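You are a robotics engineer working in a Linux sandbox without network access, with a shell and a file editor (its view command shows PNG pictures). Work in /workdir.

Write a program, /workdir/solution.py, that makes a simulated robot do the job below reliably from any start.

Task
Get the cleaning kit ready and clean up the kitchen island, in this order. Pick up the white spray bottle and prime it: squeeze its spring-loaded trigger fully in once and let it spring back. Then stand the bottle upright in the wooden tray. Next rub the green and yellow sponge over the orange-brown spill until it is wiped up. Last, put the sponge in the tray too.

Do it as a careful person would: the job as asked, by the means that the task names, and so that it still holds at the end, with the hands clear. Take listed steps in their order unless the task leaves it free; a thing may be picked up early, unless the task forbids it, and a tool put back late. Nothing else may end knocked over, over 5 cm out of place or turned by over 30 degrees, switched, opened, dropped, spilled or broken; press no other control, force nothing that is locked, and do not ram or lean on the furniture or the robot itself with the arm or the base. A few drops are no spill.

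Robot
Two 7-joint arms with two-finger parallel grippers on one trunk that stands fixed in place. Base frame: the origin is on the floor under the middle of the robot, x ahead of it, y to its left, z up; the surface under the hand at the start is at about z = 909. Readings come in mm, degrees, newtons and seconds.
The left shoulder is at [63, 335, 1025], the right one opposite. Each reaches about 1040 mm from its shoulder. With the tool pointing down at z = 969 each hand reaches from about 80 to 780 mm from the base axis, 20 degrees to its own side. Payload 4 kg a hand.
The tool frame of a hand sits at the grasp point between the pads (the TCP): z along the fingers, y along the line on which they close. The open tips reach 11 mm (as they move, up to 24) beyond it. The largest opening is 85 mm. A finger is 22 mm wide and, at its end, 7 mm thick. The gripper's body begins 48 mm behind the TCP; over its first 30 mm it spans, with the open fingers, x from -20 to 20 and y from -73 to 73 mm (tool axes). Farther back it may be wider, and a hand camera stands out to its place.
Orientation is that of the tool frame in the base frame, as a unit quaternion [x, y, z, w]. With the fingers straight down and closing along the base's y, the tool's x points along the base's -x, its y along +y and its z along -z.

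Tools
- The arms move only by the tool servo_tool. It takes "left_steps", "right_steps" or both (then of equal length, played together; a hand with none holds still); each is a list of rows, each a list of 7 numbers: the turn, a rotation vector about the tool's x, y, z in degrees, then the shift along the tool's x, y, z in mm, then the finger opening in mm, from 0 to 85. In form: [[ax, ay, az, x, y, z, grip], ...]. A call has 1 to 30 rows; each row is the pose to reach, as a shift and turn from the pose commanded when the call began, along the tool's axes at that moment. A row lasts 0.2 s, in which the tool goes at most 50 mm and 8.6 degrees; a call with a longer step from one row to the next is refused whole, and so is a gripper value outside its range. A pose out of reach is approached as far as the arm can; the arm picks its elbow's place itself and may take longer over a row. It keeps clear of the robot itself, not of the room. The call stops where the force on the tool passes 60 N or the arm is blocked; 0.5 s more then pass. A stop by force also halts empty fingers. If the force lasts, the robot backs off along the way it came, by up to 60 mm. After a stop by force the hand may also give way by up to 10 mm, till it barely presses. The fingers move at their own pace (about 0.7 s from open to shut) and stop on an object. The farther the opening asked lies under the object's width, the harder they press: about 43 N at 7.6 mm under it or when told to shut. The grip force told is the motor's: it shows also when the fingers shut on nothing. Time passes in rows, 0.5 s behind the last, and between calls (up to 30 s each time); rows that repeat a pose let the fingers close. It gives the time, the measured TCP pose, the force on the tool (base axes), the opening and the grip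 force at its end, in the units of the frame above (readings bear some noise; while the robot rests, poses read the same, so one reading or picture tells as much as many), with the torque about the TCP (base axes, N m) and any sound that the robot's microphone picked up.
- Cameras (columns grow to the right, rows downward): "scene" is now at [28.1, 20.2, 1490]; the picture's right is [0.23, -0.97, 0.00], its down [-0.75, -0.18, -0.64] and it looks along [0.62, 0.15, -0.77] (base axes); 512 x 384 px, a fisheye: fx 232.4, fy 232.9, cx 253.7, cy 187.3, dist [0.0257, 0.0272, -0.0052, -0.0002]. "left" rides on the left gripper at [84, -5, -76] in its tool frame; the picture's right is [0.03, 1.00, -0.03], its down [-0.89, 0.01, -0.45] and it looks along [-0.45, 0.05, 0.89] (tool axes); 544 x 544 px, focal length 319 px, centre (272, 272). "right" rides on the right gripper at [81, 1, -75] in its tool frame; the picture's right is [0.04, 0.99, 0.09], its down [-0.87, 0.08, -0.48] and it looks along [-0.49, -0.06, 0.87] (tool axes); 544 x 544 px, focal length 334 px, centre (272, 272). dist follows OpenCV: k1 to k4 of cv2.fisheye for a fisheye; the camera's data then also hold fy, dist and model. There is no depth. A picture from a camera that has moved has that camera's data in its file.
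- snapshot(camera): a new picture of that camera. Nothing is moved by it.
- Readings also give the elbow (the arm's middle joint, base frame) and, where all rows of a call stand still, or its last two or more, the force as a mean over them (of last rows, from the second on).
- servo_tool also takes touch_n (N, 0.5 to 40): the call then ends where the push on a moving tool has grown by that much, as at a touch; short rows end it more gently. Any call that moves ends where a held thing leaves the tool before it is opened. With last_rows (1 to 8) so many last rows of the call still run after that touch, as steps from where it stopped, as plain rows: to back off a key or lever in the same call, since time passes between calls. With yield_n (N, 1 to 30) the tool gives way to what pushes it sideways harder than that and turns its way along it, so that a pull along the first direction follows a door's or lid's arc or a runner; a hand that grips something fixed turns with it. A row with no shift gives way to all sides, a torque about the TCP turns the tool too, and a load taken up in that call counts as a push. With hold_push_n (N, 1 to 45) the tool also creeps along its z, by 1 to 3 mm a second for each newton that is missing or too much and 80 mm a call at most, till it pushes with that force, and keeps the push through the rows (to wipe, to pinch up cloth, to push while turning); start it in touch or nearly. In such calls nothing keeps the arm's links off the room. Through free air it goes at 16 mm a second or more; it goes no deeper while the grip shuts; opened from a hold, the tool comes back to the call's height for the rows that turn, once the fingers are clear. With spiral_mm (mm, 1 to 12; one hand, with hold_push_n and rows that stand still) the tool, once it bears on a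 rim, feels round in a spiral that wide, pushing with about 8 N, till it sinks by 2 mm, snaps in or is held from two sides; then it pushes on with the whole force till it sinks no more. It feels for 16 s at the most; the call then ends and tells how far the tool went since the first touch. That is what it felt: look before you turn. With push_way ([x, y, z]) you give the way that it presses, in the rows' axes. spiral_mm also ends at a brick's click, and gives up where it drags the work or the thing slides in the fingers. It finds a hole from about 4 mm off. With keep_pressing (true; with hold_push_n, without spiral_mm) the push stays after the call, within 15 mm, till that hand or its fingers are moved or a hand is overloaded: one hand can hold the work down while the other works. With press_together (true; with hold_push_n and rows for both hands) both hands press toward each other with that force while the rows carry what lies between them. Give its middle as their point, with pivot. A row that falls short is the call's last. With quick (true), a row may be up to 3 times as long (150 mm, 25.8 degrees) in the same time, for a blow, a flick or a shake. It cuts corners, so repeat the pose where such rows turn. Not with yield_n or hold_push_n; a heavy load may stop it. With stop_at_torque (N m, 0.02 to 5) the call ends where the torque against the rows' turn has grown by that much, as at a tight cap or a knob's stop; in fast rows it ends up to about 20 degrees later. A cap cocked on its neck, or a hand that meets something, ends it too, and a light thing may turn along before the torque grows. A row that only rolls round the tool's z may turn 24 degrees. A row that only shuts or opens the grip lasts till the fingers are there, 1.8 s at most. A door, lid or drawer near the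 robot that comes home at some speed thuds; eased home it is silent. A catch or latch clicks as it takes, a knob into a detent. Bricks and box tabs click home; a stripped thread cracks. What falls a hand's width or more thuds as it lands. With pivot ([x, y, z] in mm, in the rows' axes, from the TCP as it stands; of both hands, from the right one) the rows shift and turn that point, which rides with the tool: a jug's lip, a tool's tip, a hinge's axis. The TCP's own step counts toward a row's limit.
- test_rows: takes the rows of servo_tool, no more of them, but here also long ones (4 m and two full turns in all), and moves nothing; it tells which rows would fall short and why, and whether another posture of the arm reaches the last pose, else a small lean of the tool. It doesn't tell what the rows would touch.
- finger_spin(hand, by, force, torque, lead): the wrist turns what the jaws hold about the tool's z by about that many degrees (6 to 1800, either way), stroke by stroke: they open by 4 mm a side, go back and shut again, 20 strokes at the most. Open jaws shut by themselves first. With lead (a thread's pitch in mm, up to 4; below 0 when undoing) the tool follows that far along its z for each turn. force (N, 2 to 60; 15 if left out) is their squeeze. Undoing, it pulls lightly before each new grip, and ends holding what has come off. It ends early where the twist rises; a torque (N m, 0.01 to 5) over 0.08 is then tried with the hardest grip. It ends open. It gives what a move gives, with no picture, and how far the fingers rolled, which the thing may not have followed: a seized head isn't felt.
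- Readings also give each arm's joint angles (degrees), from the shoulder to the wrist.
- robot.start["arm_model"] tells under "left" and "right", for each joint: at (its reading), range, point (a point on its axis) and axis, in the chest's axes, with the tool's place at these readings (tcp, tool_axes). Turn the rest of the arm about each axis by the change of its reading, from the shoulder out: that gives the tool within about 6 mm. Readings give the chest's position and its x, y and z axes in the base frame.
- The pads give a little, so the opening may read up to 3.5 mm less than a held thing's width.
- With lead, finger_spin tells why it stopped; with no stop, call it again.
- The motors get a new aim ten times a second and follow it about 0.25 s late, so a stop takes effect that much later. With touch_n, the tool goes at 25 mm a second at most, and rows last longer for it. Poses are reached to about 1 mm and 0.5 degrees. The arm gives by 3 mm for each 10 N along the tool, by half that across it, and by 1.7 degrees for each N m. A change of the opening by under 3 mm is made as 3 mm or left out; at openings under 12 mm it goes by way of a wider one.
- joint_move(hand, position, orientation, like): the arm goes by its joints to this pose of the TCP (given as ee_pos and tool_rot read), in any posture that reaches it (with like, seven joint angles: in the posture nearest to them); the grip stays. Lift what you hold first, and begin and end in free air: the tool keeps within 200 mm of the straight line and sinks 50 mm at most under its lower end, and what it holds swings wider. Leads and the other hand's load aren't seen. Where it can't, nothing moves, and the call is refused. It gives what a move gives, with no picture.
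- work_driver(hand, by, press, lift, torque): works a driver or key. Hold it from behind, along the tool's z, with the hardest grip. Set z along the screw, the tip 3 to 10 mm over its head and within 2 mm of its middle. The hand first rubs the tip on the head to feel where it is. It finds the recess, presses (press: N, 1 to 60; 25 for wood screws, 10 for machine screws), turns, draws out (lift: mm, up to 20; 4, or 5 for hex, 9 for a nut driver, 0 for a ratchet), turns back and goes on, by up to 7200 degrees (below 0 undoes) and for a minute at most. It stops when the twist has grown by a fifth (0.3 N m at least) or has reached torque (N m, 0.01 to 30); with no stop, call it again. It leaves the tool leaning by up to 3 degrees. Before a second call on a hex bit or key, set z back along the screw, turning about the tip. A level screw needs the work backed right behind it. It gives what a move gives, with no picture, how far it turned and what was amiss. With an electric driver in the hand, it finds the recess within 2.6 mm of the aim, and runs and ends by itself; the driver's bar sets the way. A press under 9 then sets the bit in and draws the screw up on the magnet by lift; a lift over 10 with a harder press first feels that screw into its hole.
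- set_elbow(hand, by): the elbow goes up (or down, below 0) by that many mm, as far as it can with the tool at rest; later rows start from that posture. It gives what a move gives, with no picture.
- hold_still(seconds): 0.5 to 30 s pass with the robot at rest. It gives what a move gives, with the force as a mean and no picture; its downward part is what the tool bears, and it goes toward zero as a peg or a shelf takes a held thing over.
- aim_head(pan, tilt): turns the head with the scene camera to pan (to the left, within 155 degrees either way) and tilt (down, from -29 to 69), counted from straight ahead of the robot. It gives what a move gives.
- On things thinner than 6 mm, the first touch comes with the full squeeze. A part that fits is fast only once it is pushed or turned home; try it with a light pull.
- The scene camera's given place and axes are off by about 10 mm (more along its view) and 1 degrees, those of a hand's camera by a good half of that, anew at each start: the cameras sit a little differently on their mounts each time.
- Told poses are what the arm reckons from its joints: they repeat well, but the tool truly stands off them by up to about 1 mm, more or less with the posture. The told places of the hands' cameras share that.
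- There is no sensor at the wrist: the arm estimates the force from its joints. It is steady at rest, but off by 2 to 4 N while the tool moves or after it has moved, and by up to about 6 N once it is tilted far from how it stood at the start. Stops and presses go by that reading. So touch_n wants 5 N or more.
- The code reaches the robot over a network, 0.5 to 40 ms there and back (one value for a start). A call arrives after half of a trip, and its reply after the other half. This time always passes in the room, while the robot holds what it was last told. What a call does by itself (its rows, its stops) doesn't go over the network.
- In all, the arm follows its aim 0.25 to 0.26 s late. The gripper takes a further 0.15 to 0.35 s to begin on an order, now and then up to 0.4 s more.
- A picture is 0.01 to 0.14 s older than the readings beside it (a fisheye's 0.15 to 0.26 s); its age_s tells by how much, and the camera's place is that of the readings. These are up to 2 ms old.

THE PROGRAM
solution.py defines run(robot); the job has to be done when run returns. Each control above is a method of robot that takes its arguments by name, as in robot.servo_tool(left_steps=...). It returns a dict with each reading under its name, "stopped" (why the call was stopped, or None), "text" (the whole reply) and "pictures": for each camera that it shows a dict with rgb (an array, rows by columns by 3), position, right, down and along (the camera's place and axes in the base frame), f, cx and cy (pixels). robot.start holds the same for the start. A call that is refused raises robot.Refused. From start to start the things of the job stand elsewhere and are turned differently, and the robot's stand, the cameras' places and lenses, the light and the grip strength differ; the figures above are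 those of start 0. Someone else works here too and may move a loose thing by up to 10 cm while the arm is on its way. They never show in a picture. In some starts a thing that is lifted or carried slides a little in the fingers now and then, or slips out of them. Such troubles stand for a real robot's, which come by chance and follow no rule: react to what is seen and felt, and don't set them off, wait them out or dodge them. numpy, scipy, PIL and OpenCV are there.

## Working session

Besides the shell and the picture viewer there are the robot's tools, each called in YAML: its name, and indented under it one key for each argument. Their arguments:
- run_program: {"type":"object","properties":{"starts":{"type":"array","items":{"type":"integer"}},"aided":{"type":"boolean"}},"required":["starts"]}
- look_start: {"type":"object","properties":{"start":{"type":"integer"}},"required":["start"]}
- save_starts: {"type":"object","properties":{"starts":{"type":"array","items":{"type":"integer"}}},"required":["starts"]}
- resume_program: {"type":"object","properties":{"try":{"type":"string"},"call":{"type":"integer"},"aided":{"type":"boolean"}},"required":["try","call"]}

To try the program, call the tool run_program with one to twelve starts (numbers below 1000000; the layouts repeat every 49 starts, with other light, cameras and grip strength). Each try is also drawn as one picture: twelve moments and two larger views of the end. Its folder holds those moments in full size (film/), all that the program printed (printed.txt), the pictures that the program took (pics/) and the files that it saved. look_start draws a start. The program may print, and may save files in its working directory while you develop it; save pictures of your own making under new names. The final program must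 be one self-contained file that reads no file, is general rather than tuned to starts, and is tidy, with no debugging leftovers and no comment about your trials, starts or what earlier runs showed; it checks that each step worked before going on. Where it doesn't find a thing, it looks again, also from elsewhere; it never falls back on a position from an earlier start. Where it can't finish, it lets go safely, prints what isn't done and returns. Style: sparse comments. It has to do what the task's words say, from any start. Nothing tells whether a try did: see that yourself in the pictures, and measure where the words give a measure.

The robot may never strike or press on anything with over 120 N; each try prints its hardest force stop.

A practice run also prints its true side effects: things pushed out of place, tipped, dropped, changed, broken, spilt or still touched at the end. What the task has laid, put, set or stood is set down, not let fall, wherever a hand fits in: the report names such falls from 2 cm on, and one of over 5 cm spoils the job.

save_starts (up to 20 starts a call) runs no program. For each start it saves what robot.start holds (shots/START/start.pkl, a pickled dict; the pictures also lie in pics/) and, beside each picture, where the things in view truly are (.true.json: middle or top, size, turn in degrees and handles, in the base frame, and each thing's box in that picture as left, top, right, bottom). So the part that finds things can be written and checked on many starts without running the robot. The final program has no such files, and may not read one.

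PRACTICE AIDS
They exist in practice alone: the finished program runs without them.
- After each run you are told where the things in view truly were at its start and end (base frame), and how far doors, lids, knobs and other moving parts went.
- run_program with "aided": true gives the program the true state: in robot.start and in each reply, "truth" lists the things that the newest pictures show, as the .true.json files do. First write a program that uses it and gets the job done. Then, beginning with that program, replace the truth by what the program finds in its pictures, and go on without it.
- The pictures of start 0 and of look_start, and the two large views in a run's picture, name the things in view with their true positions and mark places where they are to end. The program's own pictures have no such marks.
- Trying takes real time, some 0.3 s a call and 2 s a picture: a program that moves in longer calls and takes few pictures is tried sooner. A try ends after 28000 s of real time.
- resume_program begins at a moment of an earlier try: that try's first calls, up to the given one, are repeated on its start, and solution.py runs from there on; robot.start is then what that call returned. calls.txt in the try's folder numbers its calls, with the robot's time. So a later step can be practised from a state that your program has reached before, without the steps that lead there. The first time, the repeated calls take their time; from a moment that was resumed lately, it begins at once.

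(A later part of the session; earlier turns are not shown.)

```bash
cd /workdir && cat src/g_plan.py
```

```text
# ---------------------------------------------------------------- choosing grasps and places

CARRY_HEIGHT = 80.0


def backed(T, by, up=0.0):
    return shifted(T @ pose((0, 0, -by)), up * UP)


def tilt(T):
    return np.degrees(np.arccos(np.clip(T[2, 2], -1, 1)))


def placements(spots, yaws):
    T = np.tile(np.eye(4), (len(spots), len(yaws), 1, 1))
    T[..., :3, :3], T[..., :3, 3] = rot_z(np.asarray(yaws, float)), np.asarray(spots)[:, None]
    return T.reshape(-1, 4, 4)


def least(count, index, cost):
    best = np.full(count, np.inf)
    np.minimum.at(best, index, cost)
    return best


def ranked(cost, limit):
    return [k for k in np.argsort(cost)[:limit] if np.isfinite(cost[k])]


@dataclass
class Grasp:
    """A way to take a thing; the poses are the tool's, in the thing's frame."""
    T: np.ndarray
    approach: list
    opening: float
    widths: tuple
    cost: float


def body_grasps():
    grasps = []
    for yaw, height, cost in ((180.0, 80, 0), (0.0, 62, 60)):
        for pitch in (14.0, 24.0):
            T = pose(rot_z(yaw) @ [-10, 0, height], hand_axes(yaw, pitch))
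            grasps.append(Grasp(T, [backed(T, 115, 85), backed(T, 70)], 85, (48, 64), cost + 2 * pitch))
    return grasps


def neck_grasps(pitches=(4.0, 14.0)):
    """From any side on which the trigger isn't in a finger's way."""
    grasps = []
    for yaw in (0, *range(70, 291, 10)):
        for pitch in pitches:
            T = pose(rot_z(float(yaw)) @ [-8, 0, 189], hand_axes(float(yaw), pitch))
            grasps.append(Grasp(T, [backed(T, 125, 10), backed(T, 55 if yaw else 75, -3), backed(T, 0, -3)], 56,
                                (20, 40), 2 * pitch + 40 * (abs(yaw - 180) > 85)))
    return grasps


def trigger_pinch(yaw, x=-14.5):
    """One pad before the trigger, the other behind the collar and under the head's spur."""
    return pose(rot_z(yaw) @ [-6, 0, 0] + [x, 0, 209], hand_axes(yaw, 0.0))


def sponge_grasps():
    grasps = []
    for yaw in (0.0, 180.0):
        for pitch in (90.0, 78.0, 66.0, 56.0, 46.0):
            axes = hand_axes(yaw, pitch)
            T = pose([0, 0, 10 + 8 * axes[2, 0]] - tip_reach(45) * axes[:, 2] + 10 * axes[:, 2] * [1, 1, 0], axes)
            grasps.append(Grasp(T, [backed(T, 60, 70), shifted(T, 38 * UP)], 85, (25, 66), (90 - pitch) ** 2 / 10))
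    return grasps


def ways_to_take(world, name, grasps, sides=SIDES):
    """Yields side, grasp, the posture at the thing and the posture to begin from, easiest first."""
    thing, found = getattr(world, name), []
    for side in sides:
        alone = world.posed(OTHER[side], Rig.PARKED)
        q, index, strain = alone.options(side, [thing @ g.T for g in grasps], name, swivels=(0, 25, -20))
        found += [(s + grasps[k].cost, side, grasps[k], posture) for posture, k, s in zip(q, index, strain)]
    for _, side, grasp, q in sorted(found, key=lambda item: item[0]):
        alone = world.posed(OTHER[side], Rig.PARKED)
        begin = alone.rehearse(side, q, [thing @ T for T in [grasp.T] + grasp.approach[::-1]], name)
        if begin is not None and alone.clearance(side, begin)[0] > 8:
            yield side, grasp, q, begin


def holding(world, name, side, grasp, q):
    return world.posed(OTHER[side], Rig.PARKED).posed(side, q, holder=side, held=name, grasp=grasp.T)


def aloft(world, T, height=CARRY_HEIGHT):
    return shifted(T, (world.level + height - apply(T, BOTTLE_HULL)[:, 2].min()) * UP)


def carry_path(world, goal):
    """Tool poses that lift the held bottle, take it over `goal` and stand it upright on the way."""
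    tools = between(world.bottle @ world.grasp, goal @ world.grasp, 120, 20)
    bottles = [world.bottle] + [T @ inv(world.grasp) for T in tools]
    return [aloft(world, T) @ world.grasp for T in bottles]


def carried(world, goal):
    """The world once the held bottle hangs over `goal`, or None if the arm can't take it there."""
    side, path = world.holder, carry_path(world, goal)
    q = world.rehearse(side, world.joints[side], [world.bottle @ world.grasp, path[0]], "bottle")
    q = q if q is None else world.rehearse(side, q, path)
    return None if q is None else world.posed(side, q, bottle=aloft(world, goal))


def withdrawal(T):
    return [backed(T, 75), backed(T, 115, 60)]


def first_to_stand_on(world, goals, cost):
    """The cheapest goal pose at which the holder can stand the bottle down and draw back."""
    side = world.holder
    _, index, strain = world.options(side, goals @ world.grasp, "bottle")
    spin = abs(wrap(heading((goals @ world.grasp)[:, :3, 1]) - heading((world.bottle @ world.grasp)[:3, 1])))
    cost = cost + least(len(goals), index, strain) + 0.3 * spin
    for _ in range(14):
        for k in ranked(cost, 1):
            after, tool = carried(world, goals[k]), goals[k] @ world.grasp
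            path = after and [after.bottle @ world.grasp, tool] + withdrawal(tool)
            if after and after.rehearse(side, after.joints[side], path, "bottle") is not None:
                return goals[k], cost[k]
            cost[(norm(goals[:, :3, 3] - goals[k, :3, 3]) < 70) & (goals[:, :3, 0] @ goals[k, :3, 0] > 0.95)] = np.inf
    return None, np.inf


def bottle_place_in_tray(world):
    """Well inside the walls, and leaving the part nearest to the wiping hand free for the sponge."""
    goals = placements(world.tray_spots(75), np.arange(0, 360, 15))
    foot = np.einsum("nij,pj->npi", goals[:, :3, :3], ring(*BODY[1], 12)) + goals[:, None, :3, 3]
    margin = -world.tray.outside(foot).max(1)
    spots = world.tray_spots(75)
    for_sponge = spots[norm(spots - world.arms["right"].shoulder * [1, 0.5, 1]).argmin()]
    apart = norm(goals[:, :3, 3] - for_sponge)
    fit = (margin > 36) & (apart > 110)
    cost = 3 * np.maximum(62 - margin, 0) + 1.2 * np.maximum(230 - apart, 0)
    return first_to_stand_on(world, goals[fit], cost[fit])[0]


def priming_place(world):
    """Where to hold the bottle so that the other hand gets at the trigger: the bottle's pose and the pinch's side."""
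    holder, helper = world.holder, OTHER[world.holder]
    facing = np.arange(-15, 106, 15) * -SIDES[holder] - heading(world.grasp[:3, 2])
    goals = placements(world.bare_spots(60, "bottle") + CARRY_HEIGHT * UP, facing)
    pinch_yaw = float(np.round(heading(world.grasp[:3, 2]) / 180) * 180 + 90 * SIDES[holder])
    pinch = trigger_pinch(pinch_yaw)
    cost = 0.12 * norm(goals[:, :3, 3] - world.bottle[:3, 3]) + 0.05 * norm(goals[:, :3, 3] - world.tray.centre)
    cost += 0.4 * abs(wrap(heading(goals[:, :3, 0]) - heading(world.bottle[:3, 0])))
    for side, tool in ((holder, world.grasp), (helper, pinch), (helper, backed(pinch, 120))):
        q, index = world.arms[side].postures(goals @ tool)
        cost += least(len(goals), index, world.strain(side, q))
    for k in ranked(cost, 90)[::3]:
        after = carried(world, goals[k])
        if after and pinch_posture(after, pinch_yaw) is not None:
            return after, pinch_yaw
    return None, None


def pinch_posture(world, pinch_yaw):
    helper, pinch = OTHER[world.holder], world.bottle @ trigger_pinch(pinch_yaw)
    postures, _, strain = world.options(helper, [pinch], "bottle", swivels=(0, 25))
    for q in postures[np.argsort(strain)]:
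        begin = world.rehearse(helper, q, [pinch, backed(pinch, 120, 15)], "bottle")
        if begin is not None:
            return begin
    return None


def handy_place(world, holder):
    """Where to stand the held bottle so that `holder` can take it by its body."""
    grasp = body_grasps()[0]
    goals = placements(world.bare_spots(95, "bottle"), np.arange(0, 360, 15))
    off_line = abs(wrap(heading(-goals[:, :3, 0]) + 40 * SIDES[holder]))
    cost = 0.3 * norm(goals[:, :2, 3] - (650, 0)) + 0.1 * norm(goals[:, :3, 3] - world.bottle[:3, 3]) + 0.8 * off_line
    goals, cost = goals[np.argsort(cost)[:1500]], np.sort(cost)[:1500]
    later = replace(world, holder=None, bottle=None).posed(OTHER[holder], Rig.PARKED)
    extra = 0
    for T in (grasp.T, grasp.approach[0]):
        _, index, strain = later.options(holder, goals @ T, gap=5)
        extra = extra + least(len(goals), index, strain)
    return first_to_stand_on(world, goals, cost + np.minimum(extra, 400))


def nearest_hand(world, point):
    return min(SIDES, key=lambda side: norm(point - world.arms[side].shoulder))


def tray_hand(world):
    return nearest_hand(world, world.tray.centre)


def righting(world):
    """Tool poses that raise a lying bottle about the edge of its foot, and the world after them."""
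    side, T = world.holder, world.bottle
    foot = apply(T, ring(*BODY[0]))
    pivot, axis = foot[foot[:, 2].argmin()], unit(np.cross(T[:3, 2], UP)) * tilt(T)
    for spin in sorted(np.arange(-180.0, 181, 30), key=abs):
        bottles = [pose(pivot, rot_z(spin * s) @ turn(axis * s)) @ shifted(T, -pivot) for s in np.linspace(0, 1, 16)]
        path = [B @ world.grasp for B in bottles]
        q = world.rehearse(side, world.joints[side], path, "bottle")
        if q is not None:
            return path[1:], world.posed(side, q, bottle=bottles[-1])
    return None, None


def hauling(world):
    """Tool poses that slide the held bottle nearer until the arm can lift it, and the world after them."""
    side, T = world.holder, world.bottle
    inward = unit((world.arms[side].shoulder - T[:3, 3]) * [1, 1, 0])
    for length, swerve in itertools.product(np.arange(20.0, 221, 20), (0.0, -35.0, 35.0)):
        goal = shifted(T, rot_z(swerve) @ inward * length + 3 * UP)
        foot = apply(goal, ring(*BODY[1]))
        if abs(world.tray.outside(foot) + 8).min() < 16 or world.ground(goal[:3, 3]) != world.ground(T[:3, 3]):
            continue
        if world.sponge is not None and Patch(world.sponge, SPONGE[:2]).outside(foot).min() < 8:
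            continue
        q = world.rehearse(side, world.joints[side], [T @ world.grasp, goal @ world.grasp], "bottle")
        if q is not None and world.overload(side, q)[0] < -0.3:
            return [goal @ world.grasp], world.posed(side, q, bottle=goal)
    return None, None


def before_lifting(world):
    """What has to be done with the held bottle before it can be carried, if anything."""
    if tilt(world.bottle) > 45:
        return righting
    return hauling if world.overload(world.holder, world.joints[world.holder])[0] > 0.3 else None


def ready_to_lift(world):
    while world and before_lifting(world):
        world = before_lifting(world)(world)[1]
    return world


def plan_bottle(world, primed):
    """A grasp that serves all the way to the tray, or else one to stand the bottle at a handier place."""
    direct = body_grasps() + (neck_grasps() if primed else [])
    for side, grasp, q, begin in itertools.islice(ways_to_take(world, "bottle", direct), 8 * (tilt(world.bottle) < 10)):
        after = ready_to_lift(holding(world, "bottle", side, grasp, q))
        after = after if primed or not after else priming_place(after)[0]
        if after and bottle_place_in_tray(after) is not None:
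            return side, grasp, begin
    plans = []
    for side, grasp, q, begin in ways_to_take(world, "bottle", neck_grasps()):
        if any(side == p[1] and abs(begin - p[3]).max() < 25 for p in plans):
            continue
        taken = holding(world, "bottle", side, grasp, q)
        after = ready_to_lift(taken)
        cost = handy_place(after, tray_hand(world))[1] if after else np.inf
        plans.append((cost + grasp.cost + taken.strain(side, q)[0] + 100 * (after is not taken), side, grasp, begin))
        if len(plans) >= (8 if min(p[0] for p in plans) < 500 else 20):
            break
    if not plans or not np.isfinite(min(p[0] for p in plans)):
        raise Trouble("no way to take the bottle")
    return min(plans, key=lambda p: p[0])[1:]


def wipe_strokes(sponge, stain):
    """Sponge poses that rub to and fro over the stained points, lane by lane."""
    local = apply(inv(sponge), stain)[:, :2]
    low, high = local.min(0), local.max(0)
    middle, half = (low + high) / 2, (high - low) / 2
    side = max(half[0] - 22, 8)
    lanes = np.linspace(-side, side, int(np.ceil(2 * side / 30)) + 1)
    stops = [(x, way * (half[1] + 18)) for x in lanes for way in (-1, 1, -1)]
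    return [sponge @ pose((*(middle + stop), 0)) for stop in stops]


def wiping_pose(world):
    """The held sponge's pose on the spill, the posture over its first stroke, and the strain of it."""
    side = world.holder
    goals = placements([[*world.spill.mean(0)[:2], world.level]], np.arange(0, 360, 15))
    postures, index, strain = world.options(side, goals @ world.grasp, "sponge")
    for k in ranked(strain + 0.15 * abs(postures - world.joints[side]).max(1), 16):
        tools = [T @ world.grasp for T in [goals[index[k]]] + wipe_strokes(goals[index[k]], world.spill)[::-1]]
        begin = world.rehearse(side, postures[k], tools + [shifted(tools[-1], 70 * UP)], "sponge")
        if begin is not None:
            return goals[index[k]], begin, strain[k]
    return None, None, np.inf


def first_to_lay_on(world, goals, cost):
    """The cheapest goal pose at which the holder can lay the sponge down, the posture over it, and the cost."""
    side = world.holder
    world = replace(world, openings={**world.openings, side: 78.0})
    postures, index, strain = world.options(side, goals @ world.grasp, "sponge", gap=3)
    cost = cost[index] + strain + 0.1 * abs(postures - world.joints[side]).max(1)
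    if world.bottle is not None and len(postures):
        centres, radii = world.balls(side, postures)
        gap = (box_distance(apply(inv(world.bottle), centres), (-55, -29, 0), (55, 29, 270)) - radii).min(1)
        cost += 4 * np.maximum(50 - gap, 0)
    for k in ranked(cost, 30):
        tool = goals[index[k]] @ world.grasp
        begin = world.rehearse(side, postures[k], [tool, shifted(tool, 95 * UP)], "sponge")
        if begin is not None:
            return goals[index[k]], begin, cost[k]
    return None, None, np.inf


def sponge_place_in_tray(world):
    goals = placements(world.tray_spots(60), heading(world.tray.T[:3, 0]) + np.arange(0, 360, 15))
    rim = np.einsum("nij,pj->npi", goals[:, :3, :3], box_corners((-45, 0, 45), (-32, 32), (0,))) + goals[:, None, :3, 3]
    margin = -world.tray.outside(rim).max(1)
    apart = box_distance(apply(inv(world.bottle), rim), *BOTTLE_BOXES[0]).min(1)
    fit = (margin > 29) & (apart > 25)
    return first_to_lay_on(world, goals[fit], (4 * np.maximum(55 - margin, 0) + np.maximum(70 - apart, 0))[fit])


def sponge_relay(world, side):
    """A place on the worktop from which `side` can take the sponge with ease."""
    goals = placements(world.bare_spots(85, "sponge"), np.arange(0, 360, 20))
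    later = replace(world, holder=None, sponge=None).posed(OTHER[side], Rig.PARKED)
    cost = np.full(len(goals), np.inf)
    for flip in (0.0, 180.0):
        total = 0
        for grasp in sponge_grasps()[1:4:2]:
            _, index, strain = later.options(side, goals @ pose(rotation=rot_z(flip)) @ grasp.T, gap=3)
            total = total + least(len(goals), index, strain) / 2
        cost = np.minimum(cost, total)
    fit = np.isfinite(cost)
    return first_to_lay_on(world, goals[fit], (cost + 0.1 * norm(goals[:, :3, 3] - world.sponge[:3, 3]))[fit])


def plan_sponge(world, wiped):
    """The grasp that does most of what is left without laying the sponge down in between."""
    plans = []
    for side, grasp, q, begin in ways_to_take(world, "sponge", sponge_grasps()):
        if any(side == p[1] and grasp.cost == p[2].cost for p in plans):
            continue
        after = holding(world, "sponge", side, grasp, q)
        cost = grasp.cost + world.strain(side, q)[0] + min(sponge_place_in_tray(after)[2], 2000 if wiped else 500)
        plans.append((cost + (0 if wiped else min(wiping_pose(after)[2], 1200)), side, grasp, begin))
    if not plans:
        raise Trouble("no way to take the sponge")
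    return min(plans, key=lambda p: p[0])[1:]


def resting_place(world):
    """The nearest free place for the held thing, or else the one under it; for the sponge also the posture over it."""
    T = getattr(world, world.held)
    goals = placements(world.bare_spots(75, world.held), heading(T[:3, 0]) + np.arange(-90, 91, 30))
    cost = norm(goals[:, :3, 3] - T[:3, 3])
    if world.held == "sponge":
        goal, begin, _ = first_to_lay_on(world, goals, cost)
    else:
        goal, begin = first_to_stand_on(world, goals, cost)[0], None
    if goal is None and world.worktop.outside(T[:3, 3]) > -60:
        raise Trouble(f"no safe place for the {world.held}")
    under = pose([*T[:2, 3], world.ground(T[:3, 3])], rot_z(heading(T[:3, 0])))
    return under if goal is None else goal, begin
```

```bash
cd /workdir && cat src/h_eyes.py; cat dev/devlog.py
```

```text
# ---------------------------------------------------------------- looking

class Eyes(Rig):
    GOOD_FIT = 0.6

    def __init__(self, robot):
        super().__init__(robot)
        self.correction, self.white = {}, {}
        self.level_spread = 12.0
        self.tray_watch = None
        self.ahead = 0.6 * robot.start["head pan, tilt"][0]

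    def snap(self, camera):
        world, picture = self.world, self.call("snapshot", camera=camera)["pictures"][camera]
        if camera in SIDES:
            view = View(picture, self.correction.get(camera, np.eye(4)), self.tool(camera), world.openings[camera])
        else:
            view = View(picture)
        circle = ring(0, 1, 1, 12) @ view.T[:3, :3].T
        for side in set(SIDES) - {camera}:
            centres, radii = world.balls(side, world.joints[side], loaded=False)
            for centre, radius in zip(centres[0], radii):
                if (centre - view.eye) @ view.T[:3, 2] > 20:
                    view.hide(centre + radius * circle)
        if world.worktop is None:
            bare = box_corners(np.arange(450, 1100, 35), np.arange(-500, 500, 35), (world.level,)) @ rot_z(-self.ahead)
        else:
            bare = world.worktop.grid(30, world.level, 60)
        if world.tray is not None:
            bare = bare[world.tray.outside(bare) > 50]
        white, before = view.commonest_colour(bare), self.white.get(camera)
        if white is not None and (before is None or np.ptp(np.log(white / before)) < 0.06):
            self.white[camera] = white
        view.balance(self.white.get(camera, np.median(view.rgb, (0, 1))))
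        dev_view(self, camera, view)  #DEV
        return view

    def head_view(self, pan, down=45.0):
        self.call("aim_head", pan=float(pan), tilt=down)
        return self.snap("scene")

    def look_at(self, sides, target, distance, pitches, raised=5.0, aside=0):
        """Brings a hand's camera to where it sees `target`, `raised` degrees above the picture's middle."""
        world, choices = self.world, []
        for side in sides:
            alone = world if world.holder else world.posed(OTHER[side], self.PARKED)
            out = heading(target - world.arms[side].shoulder)
            goals, costs = [], []
            for swerve, pitch, farther in itertools.product(range(-60, 61, 20), pitches, (1, 1.2, 1.5, 2)):
                line = hand_axes(out + swerve, float(pitch))[:, 2]
                camera = pose(target - distance * farther * line, hand_axes(out + swerve, pitch + raised) @ rot_z(90.0))
                goals.append(camera @ inv(self.mount[side]))
                costs.append(abs(swerve - aside) * (2 if aside else 0.5) + 3 * abs(pitch - pitches[0]) + 300 * farther)
            postures, index, strain = alone.options(side, goals, gap=50)
            cost = np.array(costs)[index] + 0.3 * strain + 0.3 * abs(postures - world.joints[side]).max(1)
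            choices += [(cost[k], side, postures[k], goals[index[k]]) for k in ranked(cost, 1)]
        if not choices:
            raise Trouble("no place to look from")
        _, side, q, goal = min(choices, key=lambda choice: choice[0])
        if not world.holder:
            self.park(OTHER[side])
        self.travel(side, q, goal)
        if side not in self.correction:
            self.calibrate(side)
        return side, self.snap(side)

    def calibrate(self, side):
        views = []
        for opening in (25, 60, 85):
            self.jaws(side, opening)
            views.append(self.snap(side))
        correction, agreement = calibrate_on_fingers(views)
        dev_log("calibrated", side, correction[:3, 3], rotvec(correction[:3, :3]), agreement)  #DEV
        if agreement > 0.6:
            self.correction[side] = correction

    def ready_cameras(self, target):
        for side, aside in itertools.product(SIDES, (0, 40, -40)):
            if side not in self.correction:
                self.look_at([side], target, 400, (55, 45, 65, 35), aside=aside)
        if len(self.correction) < 2:
            raise Trouble("a hand's camera doesn't see its fingers")

    def whole_plan(self, view, cell):
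        low, high = self.world.worktop.corners.min(0), self.world.worktop.corners.max(0)
        return Plan(view, (*(low + high) / 2, self.world.level), (high - low) / 2 + 20, cell)

    def spot_missing(self, view):
        world = self.world
        world.worktop = world.worktop or find_worktop(Plan(view, (700, 0, world.level), (1100, 1800), 6))
        if world.worktop is None:
            return
        plan = self.whole_plan(view, 4)
        world.tray = world.tray or find_tray(plan, world.worktop)
        if world.sponge is None:
            world.sponge = find_sponge(plan, world.worktop)
        if world.bottle is None:
            world.bottle = self.spot_bottle(view)
        if world.spill is None and world.tray is not None:
            world.spill = next(iter(find_spill(plan, self.bare_in(plan, 40), thinnest=30)), None)

    def survey(self, *needed):
        """Rough places of what isn't known: from the head first, then from the hands above the worktop."""
        world = self.world

        def missing(names):
            return [name for name in names if getattr(world, name) is None]

        if not missing(needed):
            return
        for side in SIDES:
            self.park(side)
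        for pan in (0, -30, 30):
            if missing(("tray", "bottle", "sponge", "spill")):
                self.spot_missing(self.head_view(self.ahead + pan))
        for pan in (0, -35, 35):
            if missing(needed) and world.worktop is not None:
                target = rot_z(self.ahead + pan) @ [720, 0, world.level]
                self.spot_missing(self.look_at(SIDES, target, 600, (55, 45, 65), 12.0)[1])
        dev_world(self, "survey")  #DEV
        if missing(needed):
            raise Trouble(f"the {missing(needed)[0]} isn't in sight")

    def outlines(self, margin):
        """Hulls of the bottle and the sponge, grown by a margin."""
        things = ((self.world.sponge, SPONGE_HULL), (self.world.bottle, BOTTLE_HULL))
        return [apply(T, hull + margin * unit(hull - hull.mean(0))) for T, hull in things if T is not None]

    def bare_in(self, plan, margin):
        """Where a plan shows the worktop itself."""
        world, view = self.world, copy.copy(plan.view)
        view.open = view.open.copy()
        tray = apply(world.tray.T, box_corners(*np.outer(world.tray.size + margin, (-0.5, 0.5)), (0, TRAY_TOP)))
        for hull in [tray] + self.outlines(margin / 3):
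            view.hide(hull)
        return ((plan.draw(view.open) > 0.5) & (world.worktop.outside(plan.points) < -20)
                & (world.tray.outside(plan.points) > margin))

    def spot_bottle(self, view):
        """Searches a whole picture for the bottle, standing or lying."""
        world = self.world
        teal = cv2.GaussianBlur(view.teal, (0, 0), 5 if view.dist is not None else 15)
        plan = self.whole_plan(view, 10)
        on_top = world.worktop.outside(plan.points) < 0
        best, score = None, self.GOOD_FIT - 0.15
        for heights, guesses in (((60, 220, 235), standing_guesses), ((30, 55), lying_guesses)):
            evidence = sum(np.sqrt(abs(plan.draw(teal, h))) for h in heights) * on_top
            foot = plan.points.reshape(-1, 3)[evidence.argmax()].copy()
            foot[2] = world.ground(foot)
            T, fit = search_bottle(view, guesses(foot), 150, (30, 30, 3, 0.1, 0.1, 20))
            dev_log("spot", T[:3, 3], fit)  #DEV
            if fit > score:
                best, score = T, fit
            if score > 0.7:
                break
        return best

    def bottle_in(self, view):
        """The best fit of a standing or a lying bottle near its known place."""
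        middle = apply(self.world.bottle, BOTTLE_MIDDLE)
        under, fits = np.r_[middle[:2], self.world.ground(middle)], []
        for guesses, rise, lean in ((standing_guesses, 0, 0.1), (lying_guesses, 8, 8)):
            fits.append(search_bottle(view, guesses(under), 170, (30, 30, self.level_spread + rise, lean, lean, 20)))
            if fits[0][1] > 0.75:
                break
        return max(fits, key=lambda fit: fit[1])

    def study_bottle(self):
        world = self.world
        self.survey("bottle")
        for aside, pitches in ((0, (35, 45, 55, 25)), (40, (45, 35, 55)), (-40, (45, 35, 55))):
            steeper = 25 * (tilt(world.bottle) > 30)
            middle = apply(world.bottle, BOTTLE_MIDDLE)
            side, view = self.look_at(SIDES, middle, 340, np.add(pitches, steeper), aside=aside)
            T, fit = self.bottle_in(view)
            dev_bottle(self, "study", view, T, fit)  #DEV
            if fit > self.GOOD_FIT and side in self.correction:
                world.bottle = T
                if tilt(T) < 5:
                    self.note_level(T[2, 3] - world.ground(T[:3, 3]), 3.0)
                return
        world.bottle = None
        raise Trouble("the bottle isn't where it seemed to be")

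    def note_level(self, higher, spread):
        gain = self.level_spread ** 2 / (self.level_spread ** 2 + spread ** 2)
        self.world.level += gain * higher
        self.level_spread = max(self.level_spread * np.sqrt(1 - gain), 2.0)

    def study_tray(self):
        world = self.world
        self.survey("tray")
        found = None
        for distance, pitches in ((520, (65, 55, 45)), (600, (55, 45, 65))):
            _, view = self.look_at([tray_hand(world)], world.tray.centre, distance, pitches, raised=12.0)
            tray = find_tray(Plan(view, (*world.tray.centre[:2], world.level), 420, 3), world.worktop)
            if tray is not None:
                world.tray = found = tray
                rim = apply(tray.T, box_corners(*np.outer(tray.size / 2 + 8, (-1, 0, 1)), (TRAY_WALL,)))
                if sample(view.open, view.project(rim)).mean() > 0.75:
                    break
        dev_world(self, "tray")  #DEV
        if found is None:
            world.tray = None
            raise Trouble("the tray isn't where it seemed to be")
        pan = heading(found.centre)
        self.tray_watch = pan, self.tray_from_head(pan, found.T)

    def tray_from_head(self, pan, before):
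        view = self.head_view(pan)
        for hull in self.outlines(10):
            view.hide(hull)
        return track_tray(view, Patch(before, self.world.tray.size), self.world.worktop)

    def tray_has_moved(self):
        """Compares with an earlier head picture, so that the head camera's own error drops out."""
        world, (pan, before) = self.world, self.tray_watch
        now = self.tray_from_head(pan, before)
        dev_log("tray watch", now[:2, 3] - before[:2, 3], float(wrap(heading(now[:3, 0]) - heading(before[:3, 0]))))  #DEV
        dev_load(self)  #DEV
        if alike(now, before, 15, 5):
            return False
        world.tray, self.tray_watch = Patch(now @ inv(before) @ world.tray.T, world.tray.size), (pan, now)
        return True

    def sponge_in(self, view):
        """The sponge near its known place, turned the way that is nearer to its known heading."""
        world = self.world
        at = world.sponge[:3, 3]
        for _ in range(2):
            T = find_sponge(Plan(view, (*at[:2], world.ground(at)), 220, 1.2), world.worktop)
            if T is None:
                return None
            if world.ground(T[:3, 3]) == world.ground(at):
                break
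            at = T[:3, 3]
        return T if T[:3, 0] @ world.sponge[:3, 0] > 0 else T @ pose(rotation=rot_z(180.0))

    def study_sponge(self):
        world = self.world
        self.survey("sponge")
        for distance, aside in ((300, 0), (420, 40), (420, -40)):
            _, view = self.look_at(SIDES, world.sponge[:3, 3], distance, (70, 60, 80, 50), 10.0, aside)
            found = self.sponge_in(view)
            if found is not None:
                world.sponge = found
                dev_world(self, "sponge")  #DEV
                return
        world.sponge = None
        raise Trouble("the sponge isn't where it seemed to be")

    def stain_near(self, sides, area):
        """Stained points of the worktop round these points, from a view that shows all of them."""
        middle = np.r_[area.mean(0)[:2], self.world.level]
        for distance, aside in ((350, 0), (430, 40), (430, -40)):
            _, view = self.look_at(sides, middle, distance, (70, 60, 80, 50), 27.0 if self.world.holder else 12.0, aside)
            plan = Plan(view, middle, 150, 1.5)
            bare = self.bare_in(plan, 16)
            stain = np.vstack([np.zeros((0, 3))] + find_spill(plan, bare, thinnest=4))
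            cells = (np.vstack([area, stain]) - plan.points[0, 0])[:, 1::-1] / plan.cell
            shown = sample(np.float32(ndimage.binary_erosion(bare, iterations=2)), cells).mean()
            dev_log("stain", len(stain), float(shown))  #DEV
            if shown > 0.97:
                return stain
        raise Trouble("the place of the spill isn't in full view")

    def study_spill(self):
        world = self.world
        self.survey("spill")
        rough, world.spill = world.spill, None
        stain = self.stain_near(SIDES, rough.mean(0, keepdims=True))
        if not len(stain):
            raise Trouble("the spill isn't where it seemed to be")
        world.spill = stain


import pickle, time, os
_DEV = dict(log=None, truth={}, views=[], n=0, t=0)
def _fmt(a):
    if isinstance(a, np.ndarray): return '[' + ' '.join(f'{x:.1f}' for x in a.ravel()) + ']'
    if isinstance(a, float): return f'{a:.2f}'
    return str(a)
def dev_log(*a):
    if _DEV['log'] is None: _DEV['log'] = open('log.txt', 'w')
    print(f"{_DEV['n']:3d} {_DEV['t']:5.0f}", *map(_fmt, a), file=_DEV['log'], flush=True)
def dev_call(job, control, args, reply):
    _DEV['n'] += 1; _DEV['t'] = reply.get('t', _DEV['t'])
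    _DEV['truth'].update({t['name']: dict(t, n=_DEV['n']) for t in reply.get('truth') or [] if control == 'snapshot'})
    if control in ('servo_tool', 'joint_move'):
        h = args.get('hand') or ('left' if 'left_steps' in args else 'right')
        extra = [l for l in reply['text'].split('\n') if not l.startswith(('t:', 'left_', 'right_', 'chest', 'head pan')) and 'joints allow' not in l]
        if control == 'servo_tool' and h + '_q' in _DEV:
            q, T0 = _DEV[h + '_q'], _DEV[h + '_T']
            goals = [T0 @ pose(r[3:6], turn(r[:3])) for r in args[h + '_steps']]
            for g in through([T0] + goals, 35, 7): q = job.world.arms[h].follow(q, g, 2)[0]
            if not reply['stopped'] and abs(q[0] - job.world.joints[h]).max() > 8: extra.append('PRED ' + str([int(x) for x in q[0]]))
        if control == 'joint_move' and abs(np.array(args['like']) - job.world.joints[h]).max() > 12: extra.append('LIKE ' + str([int(x) for x in args['like']]))
        _DEV[h + '_q'], _DEV[h + '_T'] = job.world.joints[h], job.tool(h)
        dev_log('  .', control[:5], h[0], np.array(reply[h + '_ee_pos']), 'q', [int(x) for x in reply[h + '_joint angles']], 'w', reply[h + '_grip_width'], reply[h + '_gripper_force'], 'F', np.array(reply[h + '_contact_force']), {k: v for k, v in args.items() if k in ('touch_n', 'hold_push_n')} or '', *(['!!', *extra] if extra else []), reply['stopped'] or '')
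def dev_view(job, camera, view):
    w = job.world
    _DEV['views'].append(dict(n=_DEV['n'], cam=camera, picture=job.state['pictures'][camera], corr=job.correction.get(camera, np.eye(4)), tool=view.tool, opening=view.opening, open=np.packbits(view.open > .5), white=job.white.get(camera), truth=dict(_DEV['truth']),
        world=dict(joints=dict(w.joints), openings=dict(w.openings), level=w.level, worktop=w.worktop and w.worktop.corners, tray=w.tray and (w.tray.T, w.tray.size), bottle=w.bottle, sponge=w.sponge, spill=w.spill, holder=w.holder, held=w.held, grasp=w.grasp)))
def dev_bottle(job, tag, view, T, fit):
    b = _DEV['truth'].get('spray bottle'); e = ''
    if b: e = np.r_[apply(T, [-2.5, 0, 134.8]) - b['centre'], wrap(heading(T[:3, 0]) - b.get('yaw', 0)), tilt(T) - b.get('tilt', 0), _DEV['n'] - b['n']]
    _DEV['views'][-1]['fit'] = T
    dev_log('bottle', tag, T[:3, 3], float(heading(T[:3, 0])), float(tilt(T)), 'fit', float(fit), 'err', e)
def dev_world(job, tag):
    w = job.world; o = []
    for n, T, tn, key in (('B', w.bottle, 'spray bottle', 'centre'), ('S', w.sponge, 'sponge', 'centre'), ('T', w.tray and w.tray.T, 'serving tray', 'top')):
        t = _DEV['truth'].get(tn)
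        o += [n, None if T is None else np.r_[T[:2, 3], heading(T[:3, 0])]] + (['e', T[:2, 3] - t[key][:2]] if t and T is not None else [])
    dev_log(tag, *o, w.tray and w.tray.size, 'spill', None if w.spill is None or not len(w.spill) else w.spill.mean(0)[:2], 'level', float(w.level))
def dev_end():
    for v in _DEV['views']:
        v['picture'] = dict(v['picture'], rgb=cv2.imencode('.png', v['picture']['rgb'])[1])
    pickle.dump(_DEV['views'], open('views.pkl', 'wb'))

def dev_load(job):
    w = job.world
    if not w.holder: return
    t = _DEV['truth'].get('spray bottle' if w.held == 'bottle' else 'sponge')
    if t and t['n'] == _DEV['n']:
        T = getattr(w, w.held); e = np.array(t['centre']) - apply(T, [-2.5, 0, 134.8] if w.held == 'bottle' else [0, 0, 15.5])
        dev_log('load true-assumed', e, 'yaw', float(wrap(t.get('yaw', 0) - heading(T[:3, 0]), 180)), 'tilt', t.get('tilt'), 'SLID' if norm(e) > 7 else '')
def dev_trouble(job, trouble):
    dev_log('TROUBLE', trouble)
    if 'truth' in job.robot.start:
        job.snap('scene'); dev_load(job)
        dev_log('truth', [(k, t['centre'], t.get('yaw'), t.get('tilt')) for k, t in _DEV['truth'].items() if k in ('spray bottle', 'sponge')])
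def dev_begin(job):
    work = job.work
    def wrapped():
        try: work()
        finally: dev_log('END', job.primed, job.bottle_stowed, job.wiped, job.sponge_stowed, job.finished); dev_end()
    job.work = wrapped
```

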